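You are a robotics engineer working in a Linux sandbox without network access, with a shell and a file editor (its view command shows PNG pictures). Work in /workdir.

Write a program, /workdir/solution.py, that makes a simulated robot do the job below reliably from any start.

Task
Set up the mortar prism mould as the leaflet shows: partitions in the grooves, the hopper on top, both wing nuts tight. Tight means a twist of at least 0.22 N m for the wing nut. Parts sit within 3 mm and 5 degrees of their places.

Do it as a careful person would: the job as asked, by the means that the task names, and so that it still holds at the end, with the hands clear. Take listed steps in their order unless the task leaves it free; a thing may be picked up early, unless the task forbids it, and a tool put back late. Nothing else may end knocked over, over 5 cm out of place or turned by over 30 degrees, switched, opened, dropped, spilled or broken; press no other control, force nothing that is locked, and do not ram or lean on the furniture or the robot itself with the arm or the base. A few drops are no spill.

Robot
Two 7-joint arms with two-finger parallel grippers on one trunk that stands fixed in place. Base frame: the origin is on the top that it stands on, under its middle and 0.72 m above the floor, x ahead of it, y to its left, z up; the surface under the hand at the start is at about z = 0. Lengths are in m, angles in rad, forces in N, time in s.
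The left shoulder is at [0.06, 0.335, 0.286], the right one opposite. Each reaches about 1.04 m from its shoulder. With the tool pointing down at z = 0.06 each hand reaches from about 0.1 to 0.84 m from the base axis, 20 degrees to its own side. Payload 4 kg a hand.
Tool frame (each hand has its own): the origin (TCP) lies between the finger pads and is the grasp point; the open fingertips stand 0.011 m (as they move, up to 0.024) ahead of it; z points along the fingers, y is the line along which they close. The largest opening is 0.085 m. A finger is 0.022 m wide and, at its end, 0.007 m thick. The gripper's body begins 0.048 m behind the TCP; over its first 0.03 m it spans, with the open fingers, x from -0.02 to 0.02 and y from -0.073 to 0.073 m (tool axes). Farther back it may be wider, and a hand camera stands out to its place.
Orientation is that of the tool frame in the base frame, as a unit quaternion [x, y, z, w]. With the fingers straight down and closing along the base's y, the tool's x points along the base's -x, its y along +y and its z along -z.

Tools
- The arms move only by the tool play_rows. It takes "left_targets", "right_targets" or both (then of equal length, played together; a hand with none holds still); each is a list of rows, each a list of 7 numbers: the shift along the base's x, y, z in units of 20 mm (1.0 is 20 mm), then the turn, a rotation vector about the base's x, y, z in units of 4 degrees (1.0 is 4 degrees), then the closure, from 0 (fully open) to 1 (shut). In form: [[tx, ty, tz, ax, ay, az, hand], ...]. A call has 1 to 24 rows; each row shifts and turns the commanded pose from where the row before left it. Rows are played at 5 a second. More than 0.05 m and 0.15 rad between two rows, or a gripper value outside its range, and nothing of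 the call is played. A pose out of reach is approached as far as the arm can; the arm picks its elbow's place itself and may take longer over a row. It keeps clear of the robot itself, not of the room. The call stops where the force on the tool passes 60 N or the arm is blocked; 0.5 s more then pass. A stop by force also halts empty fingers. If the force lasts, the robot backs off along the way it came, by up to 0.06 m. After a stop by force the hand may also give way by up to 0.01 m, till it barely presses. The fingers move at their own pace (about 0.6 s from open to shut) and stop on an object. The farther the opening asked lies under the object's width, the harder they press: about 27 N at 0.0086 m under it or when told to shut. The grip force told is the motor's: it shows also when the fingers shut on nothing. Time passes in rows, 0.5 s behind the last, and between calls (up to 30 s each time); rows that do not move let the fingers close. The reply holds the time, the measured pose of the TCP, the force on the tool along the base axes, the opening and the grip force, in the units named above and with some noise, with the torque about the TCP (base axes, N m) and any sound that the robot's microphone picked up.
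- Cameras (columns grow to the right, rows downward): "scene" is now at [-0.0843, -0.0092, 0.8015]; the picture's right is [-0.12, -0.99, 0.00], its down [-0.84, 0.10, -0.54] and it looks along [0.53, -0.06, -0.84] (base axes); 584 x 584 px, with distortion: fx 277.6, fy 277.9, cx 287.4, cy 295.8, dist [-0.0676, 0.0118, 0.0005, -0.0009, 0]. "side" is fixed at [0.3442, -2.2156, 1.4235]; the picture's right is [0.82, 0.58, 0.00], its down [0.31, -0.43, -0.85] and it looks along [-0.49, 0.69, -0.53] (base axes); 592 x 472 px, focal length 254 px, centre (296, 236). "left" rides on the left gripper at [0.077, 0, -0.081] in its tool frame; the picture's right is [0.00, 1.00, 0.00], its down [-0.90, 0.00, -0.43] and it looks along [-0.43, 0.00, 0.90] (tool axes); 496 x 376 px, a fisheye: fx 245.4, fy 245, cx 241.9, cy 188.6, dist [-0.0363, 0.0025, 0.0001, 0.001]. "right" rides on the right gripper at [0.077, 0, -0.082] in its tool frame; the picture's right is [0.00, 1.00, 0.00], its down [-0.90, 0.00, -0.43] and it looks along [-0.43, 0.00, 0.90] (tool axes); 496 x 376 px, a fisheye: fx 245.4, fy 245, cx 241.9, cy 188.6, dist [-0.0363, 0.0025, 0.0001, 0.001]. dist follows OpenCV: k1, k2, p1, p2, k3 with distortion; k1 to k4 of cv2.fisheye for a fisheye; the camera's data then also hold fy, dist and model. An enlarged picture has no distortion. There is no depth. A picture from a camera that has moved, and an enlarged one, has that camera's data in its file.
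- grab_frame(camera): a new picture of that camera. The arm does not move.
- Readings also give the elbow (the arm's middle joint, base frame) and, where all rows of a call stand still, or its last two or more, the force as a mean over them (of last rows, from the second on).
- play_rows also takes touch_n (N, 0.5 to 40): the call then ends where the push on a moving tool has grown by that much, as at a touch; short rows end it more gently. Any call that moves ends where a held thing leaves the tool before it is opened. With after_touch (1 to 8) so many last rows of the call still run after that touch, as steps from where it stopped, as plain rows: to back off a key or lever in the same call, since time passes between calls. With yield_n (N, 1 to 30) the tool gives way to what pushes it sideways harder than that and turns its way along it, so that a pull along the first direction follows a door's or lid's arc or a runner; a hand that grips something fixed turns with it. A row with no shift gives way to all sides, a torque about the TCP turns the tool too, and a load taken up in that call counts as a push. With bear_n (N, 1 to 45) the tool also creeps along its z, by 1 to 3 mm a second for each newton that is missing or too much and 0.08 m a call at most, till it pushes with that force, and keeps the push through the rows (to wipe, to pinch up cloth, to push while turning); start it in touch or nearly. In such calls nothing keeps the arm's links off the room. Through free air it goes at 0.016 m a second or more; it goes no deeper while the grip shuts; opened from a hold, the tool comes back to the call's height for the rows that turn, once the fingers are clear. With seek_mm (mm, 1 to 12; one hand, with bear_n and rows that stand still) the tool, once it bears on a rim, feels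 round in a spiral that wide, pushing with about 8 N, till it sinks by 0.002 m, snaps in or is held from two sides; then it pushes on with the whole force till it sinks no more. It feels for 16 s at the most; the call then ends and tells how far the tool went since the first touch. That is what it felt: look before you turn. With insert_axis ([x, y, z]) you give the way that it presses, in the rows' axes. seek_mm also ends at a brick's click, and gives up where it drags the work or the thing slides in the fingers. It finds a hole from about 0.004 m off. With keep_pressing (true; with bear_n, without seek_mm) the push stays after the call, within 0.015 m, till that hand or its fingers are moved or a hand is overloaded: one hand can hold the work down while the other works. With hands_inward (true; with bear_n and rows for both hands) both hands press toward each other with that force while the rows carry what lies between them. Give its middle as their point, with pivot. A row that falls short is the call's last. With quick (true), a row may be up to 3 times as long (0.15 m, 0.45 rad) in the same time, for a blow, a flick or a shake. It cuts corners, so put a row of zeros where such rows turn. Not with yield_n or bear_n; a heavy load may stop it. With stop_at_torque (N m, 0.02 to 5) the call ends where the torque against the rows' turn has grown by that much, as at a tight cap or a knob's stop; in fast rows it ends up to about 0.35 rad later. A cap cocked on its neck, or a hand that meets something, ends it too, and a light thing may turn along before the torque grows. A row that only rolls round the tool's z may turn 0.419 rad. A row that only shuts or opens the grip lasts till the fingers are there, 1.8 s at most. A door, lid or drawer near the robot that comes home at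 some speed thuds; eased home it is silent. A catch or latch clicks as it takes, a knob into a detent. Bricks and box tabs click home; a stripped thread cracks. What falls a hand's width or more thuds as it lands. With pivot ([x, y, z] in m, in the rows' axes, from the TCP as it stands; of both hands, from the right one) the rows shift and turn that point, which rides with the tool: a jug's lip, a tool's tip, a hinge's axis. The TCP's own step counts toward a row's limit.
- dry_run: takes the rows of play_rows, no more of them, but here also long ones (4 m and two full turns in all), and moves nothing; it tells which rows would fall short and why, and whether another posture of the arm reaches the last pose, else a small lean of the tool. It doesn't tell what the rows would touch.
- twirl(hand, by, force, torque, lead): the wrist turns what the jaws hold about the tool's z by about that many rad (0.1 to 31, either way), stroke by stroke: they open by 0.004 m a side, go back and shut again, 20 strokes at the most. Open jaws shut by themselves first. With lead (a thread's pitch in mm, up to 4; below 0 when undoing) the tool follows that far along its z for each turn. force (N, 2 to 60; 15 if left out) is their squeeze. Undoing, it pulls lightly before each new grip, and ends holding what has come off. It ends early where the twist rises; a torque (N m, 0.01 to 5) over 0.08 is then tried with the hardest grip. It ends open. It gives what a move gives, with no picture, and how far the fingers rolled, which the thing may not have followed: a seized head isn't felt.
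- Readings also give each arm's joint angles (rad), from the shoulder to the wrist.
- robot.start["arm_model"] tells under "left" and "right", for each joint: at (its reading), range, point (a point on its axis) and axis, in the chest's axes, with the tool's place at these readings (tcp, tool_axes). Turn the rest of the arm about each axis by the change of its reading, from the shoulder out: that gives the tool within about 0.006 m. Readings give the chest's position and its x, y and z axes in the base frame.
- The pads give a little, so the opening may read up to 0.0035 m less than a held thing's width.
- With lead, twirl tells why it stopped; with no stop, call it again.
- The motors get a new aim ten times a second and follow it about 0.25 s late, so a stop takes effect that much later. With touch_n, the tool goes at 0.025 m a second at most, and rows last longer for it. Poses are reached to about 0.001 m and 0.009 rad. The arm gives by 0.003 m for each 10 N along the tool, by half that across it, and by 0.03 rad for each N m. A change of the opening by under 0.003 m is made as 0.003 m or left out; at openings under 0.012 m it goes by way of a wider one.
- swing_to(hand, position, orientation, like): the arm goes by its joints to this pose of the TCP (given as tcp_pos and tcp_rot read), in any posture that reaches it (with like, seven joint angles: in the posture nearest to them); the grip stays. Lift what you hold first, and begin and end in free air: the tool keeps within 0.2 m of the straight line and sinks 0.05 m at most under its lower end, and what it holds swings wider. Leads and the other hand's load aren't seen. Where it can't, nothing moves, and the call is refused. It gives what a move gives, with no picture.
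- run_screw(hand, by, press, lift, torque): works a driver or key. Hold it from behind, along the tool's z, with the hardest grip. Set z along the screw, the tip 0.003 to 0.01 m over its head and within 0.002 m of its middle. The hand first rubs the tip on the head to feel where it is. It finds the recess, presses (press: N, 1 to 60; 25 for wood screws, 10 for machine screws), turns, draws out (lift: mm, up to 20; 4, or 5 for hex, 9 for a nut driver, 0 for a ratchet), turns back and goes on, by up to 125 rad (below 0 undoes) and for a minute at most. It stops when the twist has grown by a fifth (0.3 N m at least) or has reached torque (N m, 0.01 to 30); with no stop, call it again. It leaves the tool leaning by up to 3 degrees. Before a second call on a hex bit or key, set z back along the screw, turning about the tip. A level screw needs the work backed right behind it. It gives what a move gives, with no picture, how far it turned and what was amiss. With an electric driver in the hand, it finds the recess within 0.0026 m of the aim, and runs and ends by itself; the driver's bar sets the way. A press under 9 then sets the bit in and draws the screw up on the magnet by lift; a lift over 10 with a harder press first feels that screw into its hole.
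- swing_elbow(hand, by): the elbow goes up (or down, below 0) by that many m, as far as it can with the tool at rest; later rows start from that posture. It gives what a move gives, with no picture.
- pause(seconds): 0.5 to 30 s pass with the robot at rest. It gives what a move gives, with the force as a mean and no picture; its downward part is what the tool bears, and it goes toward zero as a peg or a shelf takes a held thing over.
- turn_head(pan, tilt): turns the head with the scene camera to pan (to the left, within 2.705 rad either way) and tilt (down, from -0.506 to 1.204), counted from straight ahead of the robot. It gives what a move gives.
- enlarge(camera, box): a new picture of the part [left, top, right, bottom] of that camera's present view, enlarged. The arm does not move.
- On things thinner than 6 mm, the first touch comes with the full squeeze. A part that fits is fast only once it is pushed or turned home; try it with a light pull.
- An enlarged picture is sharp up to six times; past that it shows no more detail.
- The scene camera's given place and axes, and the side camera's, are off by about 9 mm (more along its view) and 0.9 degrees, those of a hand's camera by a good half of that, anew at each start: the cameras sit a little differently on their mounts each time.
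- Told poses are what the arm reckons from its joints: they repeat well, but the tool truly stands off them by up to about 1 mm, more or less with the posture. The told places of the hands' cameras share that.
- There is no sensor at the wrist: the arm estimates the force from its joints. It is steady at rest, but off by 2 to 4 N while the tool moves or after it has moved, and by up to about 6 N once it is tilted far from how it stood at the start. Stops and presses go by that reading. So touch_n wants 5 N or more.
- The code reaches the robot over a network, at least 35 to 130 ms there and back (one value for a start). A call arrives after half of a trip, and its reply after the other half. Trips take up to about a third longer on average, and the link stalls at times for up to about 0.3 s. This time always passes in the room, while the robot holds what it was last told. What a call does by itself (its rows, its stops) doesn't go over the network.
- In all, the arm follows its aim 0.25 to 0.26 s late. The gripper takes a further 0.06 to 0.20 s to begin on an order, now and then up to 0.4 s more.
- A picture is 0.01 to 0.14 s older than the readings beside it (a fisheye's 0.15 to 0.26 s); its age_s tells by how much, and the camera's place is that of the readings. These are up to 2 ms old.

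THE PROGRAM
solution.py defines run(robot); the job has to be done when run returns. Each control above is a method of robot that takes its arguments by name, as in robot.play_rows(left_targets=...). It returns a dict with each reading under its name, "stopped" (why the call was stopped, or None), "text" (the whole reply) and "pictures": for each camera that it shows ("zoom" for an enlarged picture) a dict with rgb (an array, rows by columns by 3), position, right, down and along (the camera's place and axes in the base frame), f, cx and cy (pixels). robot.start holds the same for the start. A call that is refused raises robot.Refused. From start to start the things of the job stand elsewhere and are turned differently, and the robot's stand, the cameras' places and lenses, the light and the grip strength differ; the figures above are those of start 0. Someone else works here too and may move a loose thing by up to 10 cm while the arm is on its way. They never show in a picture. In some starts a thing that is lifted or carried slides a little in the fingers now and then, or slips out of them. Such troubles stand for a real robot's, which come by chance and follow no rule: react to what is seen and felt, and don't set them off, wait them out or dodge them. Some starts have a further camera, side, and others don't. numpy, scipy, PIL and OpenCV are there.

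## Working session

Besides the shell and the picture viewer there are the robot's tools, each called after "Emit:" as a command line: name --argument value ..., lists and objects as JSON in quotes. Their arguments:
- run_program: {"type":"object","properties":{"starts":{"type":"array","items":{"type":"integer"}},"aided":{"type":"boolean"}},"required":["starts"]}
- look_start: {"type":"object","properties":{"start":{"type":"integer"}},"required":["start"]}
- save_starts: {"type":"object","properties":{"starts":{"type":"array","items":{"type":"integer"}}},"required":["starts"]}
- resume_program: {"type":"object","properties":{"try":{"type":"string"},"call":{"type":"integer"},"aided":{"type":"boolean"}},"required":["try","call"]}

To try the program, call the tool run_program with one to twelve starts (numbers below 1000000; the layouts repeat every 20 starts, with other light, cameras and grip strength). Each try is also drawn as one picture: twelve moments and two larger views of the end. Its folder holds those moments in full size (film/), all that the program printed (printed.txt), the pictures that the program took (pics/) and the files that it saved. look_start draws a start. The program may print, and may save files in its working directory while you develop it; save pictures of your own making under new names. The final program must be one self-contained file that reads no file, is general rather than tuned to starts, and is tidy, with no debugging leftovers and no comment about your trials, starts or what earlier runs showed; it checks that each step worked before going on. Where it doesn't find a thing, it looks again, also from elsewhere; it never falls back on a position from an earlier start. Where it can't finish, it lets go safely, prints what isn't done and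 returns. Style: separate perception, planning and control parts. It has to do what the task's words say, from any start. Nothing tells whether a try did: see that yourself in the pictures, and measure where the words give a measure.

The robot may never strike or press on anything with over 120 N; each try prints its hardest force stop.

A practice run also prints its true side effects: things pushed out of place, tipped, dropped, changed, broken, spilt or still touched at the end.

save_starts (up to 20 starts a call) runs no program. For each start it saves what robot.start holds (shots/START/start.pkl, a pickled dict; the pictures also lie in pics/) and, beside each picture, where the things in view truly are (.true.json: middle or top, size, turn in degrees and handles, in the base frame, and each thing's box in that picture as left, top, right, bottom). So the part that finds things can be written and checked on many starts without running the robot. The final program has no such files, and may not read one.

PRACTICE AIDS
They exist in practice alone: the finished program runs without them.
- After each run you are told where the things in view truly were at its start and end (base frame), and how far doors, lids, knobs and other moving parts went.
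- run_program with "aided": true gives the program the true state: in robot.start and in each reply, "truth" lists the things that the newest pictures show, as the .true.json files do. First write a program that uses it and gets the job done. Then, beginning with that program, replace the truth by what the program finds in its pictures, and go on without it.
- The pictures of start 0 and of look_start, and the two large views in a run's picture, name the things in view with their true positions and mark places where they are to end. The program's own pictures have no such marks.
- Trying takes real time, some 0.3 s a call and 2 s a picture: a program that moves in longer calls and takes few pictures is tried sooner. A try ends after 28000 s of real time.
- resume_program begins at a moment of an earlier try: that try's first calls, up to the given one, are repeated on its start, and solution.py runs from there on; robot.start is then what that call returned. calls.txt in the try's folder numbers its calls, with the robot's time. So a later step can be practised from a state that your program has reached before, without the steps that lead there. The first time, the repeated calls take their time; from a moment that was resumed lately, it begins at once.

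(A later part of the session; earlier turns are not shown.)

```bash
cd /workdir/dev; cat src/w_skills.py; cat hooks.py inject.py p14.py layouts.py t9.py build.sh
```

```text
# ======================================================================
# Control: handling the parts
# ======================================================================

TOUCH, PUSH = 9, 10
HOVER_HIGH, HOVER_LOW = 0.045, 0.012
TIGHT, SNUG, MOST_STROKES, CLEAR_OF_WINGS = 0.45, 2 * MM, 18, NUT_SPAN + 0.012
SEATED = 2.5 * MM
JAW_PLAY = 0.55  # how far the jaws can turn on a nut's hub till they meet its wings
GIVE = 0.15 * MM  # how far the arm gives sideways for each newton
AIM_OFFSETS = 0.7 * MM * np.array([(0, 0), (0, 0), (1, 1), (-1, -1), (1, -1), (-1, 1)])


def turned_since(start, tool):
    """How far a tool that points down has turned clockwise, within a stroke."""
    return wrap(yaw_of(start) - yaw_of(tool) - STROKE / 2) + STROKE / 2


class Fitter(Cell):
    """Takes parts, lays them down and sets them into the mould."""

    def inspect(self, arm, thing):
        """The thing as the hand's camera shows it from close by."""
        arm.rest(1)
        found = recognise(arm.look(thing.points, margin=25), thing, self.scene.obstacles(thing))
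        self.scene.replace(thing, found)
        if not found:
            raise Lost(f"the {thing.kind.name} is not where it was seen")
        return found

    def line_up(self, plan, choose):
        """Bring the hand before the thing, and plan anew for what it sees there till the plan holds."""
        arm = plan.arm
        self.park(arm.other)
        self.ease(arm)
        for _ in range(3):
            arm.set_opening(plan.pick.opening)
            self.go(arm, [backed(plan.pick.tool)], [plan.pick.tool])
            thing = self.inspect(arm, plan.thing)
            plan = choose(thing, [arm]) if thing.kind is plan.thing.kind else None
            if not plan or distance(backed(plan.pick.tool), arm.pose) < 0.015 > angle_between(plan.pick.tool, arm.pose) / 20:
                break
        return plan

    def grasp(self, plan):
        """Bring the jaws round the thing and close them. They may come down on what it lies on, if that leaves a hold."""
        arm, stance, grip = plan.arm, plan.pick, plan.grip
        stopped = arm.move(backed(stance.tool, 0.008), 0.008, touch_n=TOUCH) or arm.move(stance.tool, 0.004, touch_n=TOUCH)
        short = (inverse(arm.pose) @ stance.tool)[2, 3]
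        if stopped and plan.thing.rest.name == "askew" and short < grip.bite - 2 * MM:
            stopped = arm.move(backed(arm.pose, 1.5 * MM + tip_ahead(grip.width) - tip_ahead(stance.opening)))
        if not stopped:
            arm.set_opening(0)
        if stopped or not -5 * MM < arm.opening - grip.width < 3 * MM:
            arm.set_opening(stance.opening)
            arm.move(backed(stance.tool))
            raise Lost(f"the jaws did not close on the {plan.thing.kind.name} as planned")
        arm.held = Held(plan.thing.kind, grip, inverse(grip.tool))
        self.scene.replace(plan.thing)

    def take(self, plan):
        arm = plan.arm
        arm.set_opening(plan.pick.opening)
        self.go(arm, [backed(plan.pick.tool)], [plan.pick.tool])
        self.grasp(plan)
        if arm.move(lifted(plan.pick.tool, 0.02), 0.005, touch_n=17) or arm.move(lifted(plan.pick.tool)):
            arm.move(plan.pick.tool, 0.004, touch_n=TOUCH)
            self.release(arm, plan.pick)
            raise Lost(f"the {plan.thing.kind.name} does not come free")

    def refit(self, arm, points=(), jolted=False):
        """Look at the held part, and at further points, and note how the part sits in the jaws.

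        A partition shows little but its top edge, so its end under the camera is looked at closely too.
        """
        arm.rest(2)
        kind = arm.held.kind
        views = [arm.look(np.vstack([apply(arm.part, kind.shape.points), *points]))]
        if kind is PARTITION:
            ends = apply(arm.part, lattice([-0.076, 0.076], [0], [-PLATE_HEIGHT / 2, PLATE_HEIGHT / 2]))
            views.append(arm.look(ends[[np.linalg.norm(ends - views[0].eye, axis=1).argmin()]]))
        fit = fit_held(views, kind, arm.part, arm.pose, self.scene.obstacles(), jolted)
        if fit.support > 0.4:
            arm.held.in_tool = inverse(arm.pose) @ fit.pose
        return views

    def release(self, arm, stance):
        arm.held = None
        arm.set_opening(stance.opening)
        arm.move(stance.way(arm.pose, 0.012), 0.004)
        arm.move(stance.way(arm.pose, APPROACH - 0.012))

    def lay_down(self, plan):
        arm, goal = plan.arm, plan.place.tool @ inverse(plan.grip.tool)
        self.go(arm, [arm.tool_for(lifted(goal, HOVER_HIGH))], [arm.tool_for(goal)])
        self.refit(arm)
        if not arm.move(arm.tool_for(lifted(goal, 0.006)), 0.008, touch_n=TOUCH):
            arm.move(arm.tool_for(lifted(goal, -0.001)), 0.002, touch_n=6)
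        say('  down',six(arm.pose),arm.force,arm.opening)
        self.release(arm, plan.place)
        truth(self.link,plan.result.kind.name,plan.result.pose)
        self.scene.replace(None, plan.result)

    def let_go(self, arm):
        """Put away what the hand holds; where that cannot be done, lower it onto what is below and open."""
        if arm.held:
            with contextlib.suppress(Setback):
                plan = Planner(self.scene, [arm]).putting_away(arm, standing(arm.held.kind, arm.part), arm.held.grip)
                if plan:
                    self.lay_down(plan)
        if arm.held:
            stance = Stance(arm.pose, arm.opening + 0.012, lifted)
            arm.held = None
            arm.move(lifted(arm.pose, 0.02 - arm.pose[2, 3]), 0.005, touch_n=TOUCH)
            self.release(arm, stance)
            raise Lost("a part had to be let go")

    def hand_over(self, giver):
        """Pass a plate that is held by its edges to the other hand, which takes it by its faces."""
        taker, planner = giver.other, Planner(self.scene, self.arms)
        offers = list(itertools.islice(planner.offers(giver), 2))
        self.go(giver, offers)
        for look in (True, False):
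            plan = planner.taking_over(giver, giver.pose, giver.links())
            if not plan:
                raise Setback("the other hand cannot take the plate over")
            taker.set_opening(plan.pick.opening)
            self.go(taker, [backed(plan.pick.tool)])
            say('  offer',giver.side,six(giver.pose),giver.joints.round(1),taker.joints.round(1),six(plan.grip.tool))
            if look:
                taker.rest(1)
                view = taker.look(apply(giver.part, giver.held.kind.shape.points))
                fit = fit_offered(view, giver.held.kind, giver.part, gripper_solids(giver.opening).at(giver.pose))
                if fit.support < 0.4:
                    raise Setback("the plate does not show in the hand that offers it")
                giver.held.in_tool = inverse(giver.pose) @ fit.pose
        self.grasp(plan)
        say('  taken',six(inverse(plan.pick.tool)@taker.pose),taker.force,giver.force)
        self.release(giver, Stance(giver.pose, PLATE_HEIGHT + 0.012, backed))
        self.park(giver)

    @staticmethod
    def lead_into_grooves(arm, entry):
        """Dip a partition's far end and nose it into its groove; then let the near end down, wagging it."""
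        far = -np.sign(arm.pose[:3, 0] @ entry[:3, 0])
        corner = shift(far * PARTITION_SIZE[0] / 2, 0, -PLATE_HEIGHT / 2)

        def tool(ahead, aside, depth, dip, wag):
            there = shift(far * ahead * MM, aside * MM, -depth * MM) @ turn(Z, wag * DEG) @ turn(Y, far * dip * DEG)
            return arm.tool_for(entry @ corner @ there @ inverse(corner))

        waves = np.sin(np.arange(1, 21) * np.pi / 4)
        arm.play([tool(-6, 0, depth, dip, 0) for depth, dip in ((-3, 0), (-3, 0), (1, 1.6), (6, 3.3), (6, 3.3))]
                 + [tool(ahead, 2 * wave, 6, 3.3, 0) for ahead, wave in zip(np.linspace(-3, 2, 16), waves)])
        say('   nosed',six(inverse(entry)@arm.part),arm.force,arm.reading('moment'))
        arm.play([tool(2, 0, 6, dip, 0.9 * wave) for dip, wave in zip(np.linspace(2.2, 0, 20), waves)] + [tool(0, 0, 8, 0, 0)] * 2)

    def lower_into(self, arm, slot, goal, offset):
        """Aim by pictures of both the part and the mould, and lower the part. Returns the goal as they show it."""
        kind = slot.kind
        arm.move(arm.tool_for(lifted(goal, slot.depth + HOVER_LOW)))
        views = self.refit(arm, [apply(lifted(goal, by), kind.shape.points) for by in (0, -0.05 * (kind is NUT))])
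        frame = fit_mould(views, self.scene, arm.base_frame, kind.shape.solids.at(arm.part))
        seen = frame @ inverse(arm.base_frame) @ goal
        goal = seen @ shift(*offset)
        if kind is PARTITION:
            self.lead_into_grooves(arm, lifted(goal, slot.depth))
            say('   felt',six(inverse(lifted(goal, slot.depth))@arm.part),arm.force,arm.reading('moment')); truth(self.link,'partition',arm.part)
        else:
            arm.move(arm.tool_for(lifted(goal, slot.depth + 0.003)))

        def press_down():
            arm.move(lifted(arm.pose, goal[2, 3] - arm.part[2, 3] - 0.004), 0.004, touch_n=7)
            return arm.part[2, 3] - goal[2, 3]

        height = press_down()
        if height > SEATED and kind is not PARTITION:
            say('   seek from', round(height*1e3,1))
            arm.rest(2, bear_n=PUSH, seek_mm=3)
            press_down()
        elif SEATED < height < 0.012:
            press_down()
        return seen

    def insert(self, arm, slot, goal):
        """Set the held part into its slot. A partition that misses its grooves swings, and has to be grasped anew."""
        goal = arm.base_frame @ inverse(self.scene.base.frame) @ goal
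        tool = arm.tool_for(goal)
        self.go(arm, [lifted(tool, slot.depth + HOVER_HIGH)], [tool, *stroke(tool) * (slot.kind is NUT)])
        self.refit(arm)
        for offset in AIM_OFFSETS[:1 if slot.kind is PARTITION else None]:
            seen = self.lower_into(arm, slot, goal, offset)
            height = arm.part[2, 3] - seen[2, 3]
            if height < SEATED:
                return seen
            arm.move(lifted(arm.pose, slot.depth + HOVER_HIGH - height), 0.01)
            self.refit(arm, jolted=True)
        raise Setback(f"the {slot.kind.name} does not go in")

    def confirm(self, arm, slot, part):
        """Look at a part that was let go in its slot, and note it there if it sits right. Returns its pose as seen."""
        scene = self.scene
        arm.rest(1)
        views = [arm.look(apply(part, slot.kind.shape.points), margin=25)]
        seat = arm.base_frame @ inverse(scene.base.frame) @ scene.seat(slot)
        guesses = [flat_pose(*seat[:2, 3], part[2, 3] if slot.kind is NUT else seat[2, 3], yaw_of(part)), part]
        if slot.kind is NUT:
            guesses += [guesses[0] @ turn(Z, yaw * DEG) for yaw in range(-45, 46, 15)]
        slot.thing = None
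        slot.thing, seen = find_seated(views, scene, arm.base_frame, slot, guesses)
        if not slot.thing:
            raise Lost(f"the {slot.kind.name} does not sit right")
        return seen

    @staticmethod
    def start_thread(arm, stud):
        """Give the held nut its first half turn, about the stud."""
        tool = inverse(stud) @ arm.pose
        arm.play([stud @ turn(Z, -angle) @ tool for angle in np.linspace(0, STROKE, 25)[1:]], stop_at_torque=0.3)
        say('started',arm.pose[:3,3],arm.opening,arm.force,arm.reading('moment'))

    @staticmethod
    def pull_tight(arm, start):
        """Turn the nut in the jaws by half a turn at the most, trying the twist wherever it rises. Is it tight?"""
        idle = arm.twist
        for _ in range(12):
            stopped = arm.roll(STROKE - turned_since(start, arm.pose), 0.13, stop_at_torque=0.3)
            for _ in range(8 if stopped else 0):
                arm.roll(0.025)
                say('   twist',round(turned_since(start,arm.pose)/DEG,1),arm.opening,arm.twist,idle)
                if min(arm.twist, arm.twist - idle) > TIGHT:
                    return True
            if turned_since(start, arm.pose) > STROKE - 0.1:
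                break
        return False

    def turn_down(self, arm, tool, free, most):
        """Turn a nut by half turns, the `free` ones briskly; the jaws stay at one height, and the nut sinks between them.

        Returns the angle turned, and whether the nut is tight.
        """
        total, tight = 0.0, False
        for count in range(most):
            if count:
                arm.set_opening(CLEAR_OF_WINGS)
                arm.play([tool @ turn(Z, angle) for angle in np.linspace(STROKE, 0, 11)[1:]])
            arm.set_opening(0)
            if count < free:
                arm.roll(STROKE, stop_at_torque=TIGHT)
            else:
                tight = self.pull_tight(arm, tool)
            turned = turned_since(tool, arm.pose)
            say('stroke',count,free,tool[:3,3]*1e3,round(turned/DEG),arm.opening,arm.force,arm.reading('moment'))
            total += turned
            if tight or turned < STROKE - 0.1:
                break
            tool = moved(tool, GIVE / 2 * arm.force * (1, 1, 0))
        return total, tight

    def screw_down(self, plan, partner):
        """Run a nut down its stud and tighten it.

        A nut that bears alone would lever the hopper up, so it stops short of its sleeve till its partner is down too.
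        """
        arm, slot, tool = plan.arm, plan.slot, plan.pick.tool
        self.park(arm.other)
        arm.set_opening(CLEAR_OF_WINGS)
        self.go(arm, [backed(tool)], [tool, *stroke(tool)])
        nut = self.confirm(arm, slot, arm.base_frame @ inverse(self.scene.base.frame) @ slot.thing.pose)
        tool = min((flat_pose(*nut[:2, 3], SLEEVE_TOP, yaw_of(nut) + yaw) @ plan.grip.tool for yaw in (0, np.pi)),
                   key=lambda T: angle_between(T, tool))
        stance = Stance(tool, CLEAR_OF_WINGS, lifted)
        if arm.move(backed(tool, 0.03)) or arm.move(tool, 0.005, touch_n=TOUCH):
            self.release(arm, stance)
            raise Lost("the jaws do not get round the wing nut")
        free = int((slot.gap - 0.6 * MM) / (PITCH * STROKE / (2 * np.pi)))
        turned, tight = self.turn_down(arm, tool, free, MOST_STROKES if partner.gap < SNUG else free)
        partner.tight &= turned < JAW_PLAY + 0.35
        nut = arm.pose @ inverse(plan.grip.tool)
        self.release(arm, stance)
        self.confirm(arm, slot, nut)
        truth(self.link,'nut');truth(self.link,'sleeve')
        slot.tight = tight and slot.gap < SNUG
        if tight and not slot.tight:
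            raise Setback("a wing nut binds above its sleeve")

    def perform(self, plan):
        arm = plan.arm
        self.take(plan)
        if not plan.place:
            return self.hand_over(arm)
        if not plan.slot:
            return self.lay_down(plan)
        goal = self.insert(arm, plan.slot, plan.place.tool @ inverse(plan.grip.tool))
        if plan.slot.kind is NUT:
            self.start_thread(arm, goal)
        part = arm.part
        self.release(arm, plan.place)
        self.confirm(arm, plan.slot, part)


import pickle, time, traceback
STRICT=False; LIMIT=800
np.set_printoptions(precision=4,suppress=True,linewidth=200)
def six(T): return np.r_[T[:3,3]*1000,Rotation.from_matrix(T[:3,:3]).as_rotvec()/DEG].round(1)
LOG=open('log.txt','w'); NOW={'t':0,'n':0,'p':0}
def say(*a): print('%4d p%d %.0fs'%(NOW['n'],NOW['p'],NOW['t']),*a,file=LOG,flush=True)
def truth(link,name,near=None):
    if 'truth' in link.robot.start:
        t=[x for x in link.call('grab_frame',camera='scene')['truth'] if name in x['name']]
        if near is not None: t=sorted(t,key=lambda x:np.linalg.norm(x['centre']-near[:3,3]))[:1]
        say('     truth',[(x['centre'],x['yaw'],x.get('tilt')) for x in t],'' if near is None else near[:3,3])
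_call=Link.call
def call(self,name,**k):
    NOW['n']+=1
    if NOW['t']>LIMIT: raise RuntimeError('time')
    r=_call(self,name,**k); NOW['t']=r.get('time_s',NOW['t']); NOW['p']+=name in('grab_frame','enlarge')
    NOW.setdefault('truth',{}).update({(NOW['p'],i):x for i,x in enumerate(r.get('truth') or [])} if name=='grab_frame' else {})
    extra=[l[:130] for l in r.get('text','').split('\n') if l and not l.startswith(('left','right','chest','head','time_s','picture')) and 'as much as was asked' not in l]
    if extra and name not in('grab_frame','enlarge'): say('  !',name,*extra)
    return r
Link.call=call
def slim(v): return dict(rgb=v.rgb,told=v.told,f=v.f,centre=v.centre,model=v.model,dist=v.dist,blinds=(v.blinds.poses,v.blinds.halves,v.blinds.rounds),arms=(v.arms.centres,v.arms.radii),error=v.mount.error,mount=id(v.mount))
def slim_thing(t): return ((BASE,*PARTS).index(t.kind),*((t.kind.rests.index(t.rest),t.frame) if t.rest in t.kind.rests else (-1,t.pose)),t.score,t.ground)
def fat_thing(a,b,*c): k=(BASE,*PARTS)[a]; return Thing(k,k.rests[b],*c) if b>=0 else askew(k,*c[:2])
def keep(name,views,**k): pickle.dump(dict(views=[slim(v) for v in views],**k),open('v%03d_%s.pkl'%(NOW['p'],name),'wb'))
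def wrap_fn(owner,name,after):
    f=owner[name] if isinstance(owner,dict) else getattr(owner,name)
    def g(*a,**k):
        r=f(*a,**k); after(r,*a); return r
    owner.__setitem__(name,g) if isinstance(owner,dict) else setattr(owner,name,g)
def th(t): return t and '%s %s (%.4f %.4f %.4f) %.0f s%.2f'%(t.kind.name,t.rest.name,*t.place,yaw_of(t.frame)/DEG,t.score)
def desc(p):
    if not p: return 'NONE'
    if not isinstance(p,Transfer): return type(p).__name__+' '+p.arm.side
    g=p.grip; return '%s %s pitch%.0f roll%.0f bite%.0f open%.0f c%.1f'%(p.arm.side,'-> '+th(p.result) if p.result else 'slot' if p.place else 'edges',np.arcsin(g.contact[0,2])/DEG,np.arcsin(p.pick.tool[2,1])/DEG,g.bite*1e3,p.pick.opening*1e3,p.cost)
wrap_fn(Arm,'swing',lambda r,a,T,q: say('  swing',a.side,a.pose[:3,3],a.joints.round(1)))
PRED={}; TRAILS=open('trails.pkl','wb')
def predicted(router,arm,route=None):
    if route is not None: PRED['q']=None if route.swings else router.trace(arm.joints[None],route.before)[0][0,-1]
    elif PRED['q'] is not None:
        e=arm.kinematics.forward(np.array([PRED['q'],arm.joints]))[1][:,3]
        if np.linalg.norm(e[0]-e[1])>0.03: say('   elbow off',e[1]-e[0],PRED['q'].round(2),arm.joints.round(2))
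_rows=Arm.rows_to
def rows_to(self,poses):
    pickle.dump((self.side,self.joints,self.pose,np.array(poses)),TRAILS); TRAILS.flush(); return _rows(self,poses)
Arm.rows_to=rows_to
wrap_fn(Cell,'calibrate',lambda r,c,a: say('cal',six(a.base_frame),round(c.scene.base.score,2),six(a.mount.error)))
def _parts(r,views,base,fixed,wanted,mishaps):
    say('survey','; '.join(th(t) for t in r)); pickle.dump(dict(truth=NOW.get('truth'),views=[slim(v) for v in views],base=base.frame,fixed=fixed.__dict__,mishaps=mishaps,wanted=[wanted[k] for k in PARTS]),open('survey%03d.pkl'%NOW['p'],'wb'))
wrap_fn(globals(),'find_parts',_parts)
def _rec(r,view,thing,others): say(' see',th(r),'was',six(inverse(thing.frame)@r.frame) if r else th(thing)); keep('see',[view],thing=slim_thing(thing),others=others.__dict__)
wrap_fn(globals(),'recognise',_rec)
def _held(r,view,kind,guess,tool,others,*a): say('  held',six(inverse(guess)@r.pose),round(r.support,2),r.count); keep('held',view,kind=kind.name,guess=guess,tool=tool,others=others.__dict__)
wrap_fn(globals(),'fit_held',_held)
def _off(r,view,kind,guess,others): say('  offered',six(inverse(guess)@r.pose),round(r.support,2),r.count); keep('offer',[view],kind=kind.name,guess=guess,others=others.__dict__)
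wrap_fn(globals(),'fit_offered',_off)
wrap_fn(globals(),'fit_mould',lambda r,view,scene,guess,o: say('  mould',six(inverse(guess)@r),'FAILED'*(r is guess)))
wrap_fn(Fitter,'line_up',lambda r,*a: say('PLAN',desc(r)))
wrap_fn(Fitter,'grasp',lambda r,f,p: say('  grasp w=%.4f'%p.arm.opening,p.arm.reading('grasp_force')))
wrap_fn(Arm,'set_opening',lambda r,a,o: TRACE and say('  open',o,a.opening))
TRACE=False
wrap_fn(Fitter,'lower_into',lambda r,f,arm,slot,goal,o: say('  lowered',six(inverse(r)@arm.part),arm.force))
def self_link(arm): return arm.link
wrap_fn(globals(),'find_seated',lambda r,views,scene,frame,slot,g: keep('seated%d'%scene.slots.index(slot),views,frame=frame,guesses=g))
_misfit=misfit
def misfit(kind,part,seat):
    r=_misfit(kind,part,seat); say('  misfit',kind.name,(part[:3,3]-seat[:3,3])*1e3,'%.1f'%(r[1]/DEG)); return r
def checkpoint(f):
    sc=f.scene
    pickle.dump(dict(room=sc.room.__dict__,base=slim_thing(sc.base),things=[slim_thing(t) for t in sc.things],slots=[(s.seat,s.thing and slim_thing(s.thing)) for s in sc.slots],spots=(sc.spots,sc.elbow_room),arms=[(a.mount.error,a.base_frame,a.parked_body.__dict__) for a in f.arms],n=NOW['n']),open('state%04d.pkl'%NOW['n'],'wb'))
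def restore(f,path):
    d=pickle.load(open(path,'rb')); sc=f.scene
    sc.room=Solids(**d['room']); sc.base=fat_thing(*d['base']); sc.things=[fat_thing(*t) for t in d['things']]; sc.spots,sc.elbow_room=d['spots']; NOW['n']=d['n']
    for s,(seat,t) in zip(sc.slots,d['slots']): s.seat,s.thing=seat,t and fat_thing(*t)
    for a,(e,b,pb) in zip(f.arms,d['arms']): a.mount.error,a.base_frame,a.parked_body=e,b,Spheres(**pb)
_go=Cell.go
def go(self,arm,goals,then=()):
    try: _go(self,arm,goals,then)
    except Setback:
        pickle.dump(dict(side=arm.side,q=arm.joints,pose=arm.pose,goals=goals,then=then,solids=(BENCH+self.scene.obstacles()).__dict__,other=arm.other.body().__dict__,hand=arm.hand().__dict__),open('go%04d.pkl'%NOW['n'],'wb')); raise
Cell.go=go
_move=Job.move
def move(self,*a): checkpoint(self.fitter); say('----'); _move(self,*a)
Job.move=move
_run=run
def run(robot):
    try:
        for c in ('left','right','scene'):
            if c not in robot.start.setdefault('pictures',{}): robot.start['pictures'][c]=robot.grab_frame(camera=c)['pictures'][c]
        _run(robot); say('END')
    except Exception: say(traceback.format_exc())
INJECT={}; RNG=[np.random.default_rng(0)]
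_travel=Arm.travel
def travel(self,poses,still_clear):
    k=self.held and self.held.kind.name
    if k and INJECT.get(k) and len(poses)>2:
        INJECT[k]-=1; n=RNG[0].integers(0,len(poses)+1)
        if n: _travel(self,poses[:n],still_clear)
        say('INJECT',k,n,len(poses),six(self.part)); held,self.held=self.held,None
        self.set_opening(self.opening+.008); self.rest(2); self.held=held; self.set_opening(0)
    return _travel(self,poses,still_clear)
Arm.travel=travel
_survey=Cell.survey
def survey(self):
    _survey(self)
    if 'truth' in self.link.robot.start and self.scene.mishaps:
        seen={}
        for k,x in sorted(NOW['truth'].items()):
            if k[0]>NOW['p']-14 and 'roller' not in x['name'] and 'leaflet' not in x['name']: seen[(x['name'],tuple(np.round(x['centre'],2)))]=x
        for x in seen.values():
            t=min([t for t in self.scene.things+self.scene.assembled()[1:] if t.kind.name in x['name']],key=lambda t:np.linalg.norm(t.place-x['centre']),default=None)
            e=t and (t.place-x['centre']+(0,0,.014*(t.kind is HOPPER)))*1e3
            if t is None or np.abs(e[:2]).max()>5 or abs(e[2])>5+8*(t.kind is NUT) or x.get('tilt') and 'plate' in x['name']: say('  TRUE',x['name'],x['centre'],x['yaw'],x.get('tilt'),t and (t.rest.name,e.round()))
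Cell.survey=survey
LIMIT=560
_jrun=Job.run
def jrun(self):
    global LIMIT
    L=layout(self.fitter.link.robot); RNG[0]=np.random.default_rng(L); f=self.fitter
    if L in (9,18):
        f.first_look(); f.survey(); self.surveyed=True
        self.move([t for t in f.scene.things if t.rest.name=='flat'],lambda things,arms: Planner(f.scene,arms).by_the_edges(things[0]))
        for arm in self.arms: f.let_go(arm)
        return
    INJECT.update({'end plate':2} if L%2 else {'partition':2}); LIMIT=480 if L%2 else 560
    _jrun(self)
Job.run=jrun
HOPPERS= {0: [0.473, -0.386], 1: [0.356, -0.428], 2: [0.352, -0.32], 3: [0.427, -0.37], 4: [0.319, -0.387], 5: [0.398, -0.375], 6: [0.264, -0.324], 7: [0.372, -0.408], 8: [0.38, -0.373], 9: [0.249, -0.144], 10: [0.284, -0.379], 11: [0.258, -0.172], 12: [0.308, -0.31], 13: [0.426, -0.358], 14: [0.318, -0.323], 15: [0.305, -0.388], 16: [0.277, -0.342], 17: [0.35, -0.35], 18: [0.274, -0.172], 19: [0.377, -0.183]}
def layout(robot):
    c=[x['centre'][:2] for x in robot.start['truth'] if 'hopper' in x['name']][0]
    return min(HOPPERS,key=lambda s:np.hypot(*np.subtract(HOPPERS[s],c)))
from vw import *
f=glob.glob(f'/workdir/runs/{sys.argv[1]}/go*.pkl')[-1]; d=pickle.load(open(f,'rb'))
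st=start(int(sys.argv[1].split('start')[1])%20)
chest = pose(st["chest position"], np.array(st["chest axes"]).T)
K=Kinematics(st['arm_model'][d['side']],chest)
R=Router(K,Solids(**d['solids']),Spheres(**d['other']),Spheres(**d['hand']))
print(d['side'],d['q'],six(d['pose']),[six(g) for g in d['goals']],[six(g) for g in d['then']])
print('hand gaps',R.hand_gap([d['pose'],*d['goals']]),'link',R.link_gap(d['q'][None]))
for g in d['goals'][:3]:
    P=R.postures(g,d['then']); print(len(P),P[:4],R.link_gap(P[:4]) if len(P) else '')
    for k in range(3): t0=time.time(); r=R.route(d['q'],d['pose'],g,d['then'],k); print(k,r and (len(r),[(T[:3,3],q.round(1)) for T,q in r.swings]),time.time()-t0)
#!/bin/bash
cd /workdir/dev; cat src/[a-y]_*.py "$@" > ../solution.py; python3 -m py_compile ../solution.py; date
```

```bash
cd /workdir/dev; export OMP_NUM_THREADS=1; ./build.sh hooks.py layouts.py inject.py p14.py; cat vw.py dv.py; python3 t9.py 050_start17 2>&1 | cut -c1-260; python3 t9.py 050_start18 2>&1 | cut -c1-260
```

```text
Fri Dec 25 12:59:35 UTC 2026
from dv import *
import sys
def vload(run,n):
    f=glob.glob(f'/workdir/runs/{run}/v{n:03d}_*.pkl')[0]; d=pickle.load(open(f,'rb')); d['views']=[unslim(v) for v in d.get('views') or [d['view']]]; d['view']=d['views'][0]; return d
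def fat_thing(a,b,*c): k=(BASE,*PARTS)[a]; return Thing(k,k.rests[b],*c) if b>=0 else askew(k,*c[:2])
def kind_of(name): return [k for k in PARTS if k.name==name][0]
def state(run,n=None):
    fs=sorted(glob.glob(f'/workdir/runs/{run}/state*.pkl')); f=[f for f in fs if n is None or int(f[-8:-4])<=n][-1]
    d=pickle.load(open(f,'rb')); sc=Scene()
    sc.room=Solids(**d['room']); sc.base=fat_thing(*d['base']); sc.things=[fat_thing(*t) for t in d['things']]; sc.spots,sc.elbow_room=d['spots']
    for s,(seat,t) in zip(sc.slots,d['slots']): s.seat,s.thing=seat,t and fat_thing(*t)
    return sc,d
def out(ims,name='a'):
    h=max(i.shape[0] for i in ims); cv2.imwrite(f'/workdir/pics/{name}.png',np.hstack([np.pad(i,((0,h-i.shape[0]),(0,0),(0,0))) for i in ims])[...,::-1])
import glob,pickle,json,time
exec(''.join(open(f).read() for f in sorted(glob.glob('/workdir/dev/src/[a-y]_*.py'))))
from util import start,truth,save,grid
np.set_printoptions(precision=4,suppress=True,linewidth=170)
def ortho(v,T,x0,x1,y0,y1,z=0,res=0.0005,gridstep=None):
    xs=np.arange(x0,x1,res); ys=np.arange(y1,y0,-res)
    P=np.stack(np.broadcast_arrays(xs[None,:],ys[:,None],z),-1)
    im=sample(v.rgb,v.project(apply(T,P))).copy()
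    if gridstep:
        for x in np.arange(np.ceil(x0/gridstep),x1/gridstep)*gridstep:
            for y in np.arange(np.ceil(y0/gridstep),y1/gridstep)*gridstep:
                cv2.circle(im,(round((x-x0)/res),round((y1-y)/res)),1 if abs(x)>1e-6 and abs(y)>1e-6 else 2,(0,255,255),-1)
    return im
def draw(v,items,k=1,others=None):
    im=cv2.resize(v.rgb,None,fx=k,fy=k,interpolation=cv2.INTER_CUBIC)
    for sh,T in items:
        p=apply(T,sh.edges(apply(inverse(T),v.eye))[:,:3])
        s=v.sees(p,sh.solids.grown(-0.3*MM).at(T)+(others or Solids()))
        for u in (v.project(p[s])+0.5)*k-0.5: cv2.circle(im,tuple(np.round(u*16).astype(int)),8,(0,255,255),-1,cv2.LINE_AA,4)
    return im
def six(T): return np.r_[T[:3,3]*1000,Rotation.from_matrix(T[:3,:3]).as_rotvec()/DEG].round(2)
def load(run,name,mount=None,blinds=None):
    d=glob.glob(f'/workdir/runs/{run:03d}_*')[0] if isinstance(run,int) else run
    f=glob.glob(f'{d}/pics/{name:03d}_*.png')[0]
    p=json.load(open(f[:-4]+'.json')); p['rgb']=cv2.imread(f)[...,::-1].copy()
    return View(p,mount or Mount(),blinds)
def unslim(d,mounts={}):
    v=View.__new__(View); v.rgb=d['rgb']; v.height,v.width=v.rgb.shape[:2]; v.told=d['told']
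    v.mount=mounts.setdefault((d['mount'],d['error'].tobytes()),Mount()); v.mount.error=d['error']
    v.blinds=Solids(*d['blinds']); v.arms=Spheres(*d['arms']); v.f=d['f']; v.centre=d['centre']; v.model=d['model']; v.dist=d['dist']
    v.smooth=cv2.GaussianBlur(v.rgb.astype(np.float32),(0,0),0.7); v.tone=np.log(v.smooth+25); return v
def survey(s):
    d=pickle.load(open(sorted(glob.glob(f'/workdir/runs/*_start{s}/survey.pkl'))[-1],'rb'))
    d['views']=[unslim(v) for v in d['views']]; return d
left [-0.182  1.028 -1.031  1.625  0.422  1.401 -0.946] [345.8  146.5  112.9  171.53  -0.72 -54.18] [array([325.87,  44.07, 114.97,   0.78, 145.  ,  -0.25])] [array([325.87,  44.07,  55.67,   0.78, 145.  ,  -0.25])]
hand gaps [0.0404 0.0226] link [0.0156]
16 [[ 1.0242  0.4877 -0.3149  2.3127  1.4042  0.7397  0.5945]
 [ 0.8202  0.5463 -0.5933  2.3058  1.4446  0.8905  0.5621]
 [ 0.6687  0.6272 -0.8204  2.3011  1.4768  1.0419  0.5391]
 [ 0.5642  0.7212 -1.0021  2.2981  1.5029  1.1917  0.5223]] [0.0404 0.0404 0.0404 0.0404]
0 None 0.7993383407592773
1 None 0.16934442520141602
2 None 0.19881319999694824
left [ 0.36   0.098  1.035  1.892 -0.087  1.201  0.707] [ 333.1   506.8   280.2  -179.88    0.36    0.18] [array([ 325.67,  565.86,   89.61,    0.5 , -179.26,   -0.02])] [array([ 324.84,  565.87,   24.62,    0.5 , -179.26,   -0.02])]
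hand gaps [0.05   0.0067] link [0.05]
6 [[ 0.0782  0.749   1.2088  2.1328 -0.8979  0.9331 -1.4851]
 [ 0.1283  0.8515  1.3485  2.1341 -0.9881  1.0539 -1.386 ]
 [ 0.1568  0.9585  1.4709  2.1348 -1.06    1.1816 -1.3052]
 [ 0.1685  1.0675  1.5816  2.1351 -1.1182  1.3139 -1.2381]] [0.018 0.018 0.018 0.018]
0 None 0.06311702728271484
1 None 0.14264345169067383
2 None 0.12534117698669434
```

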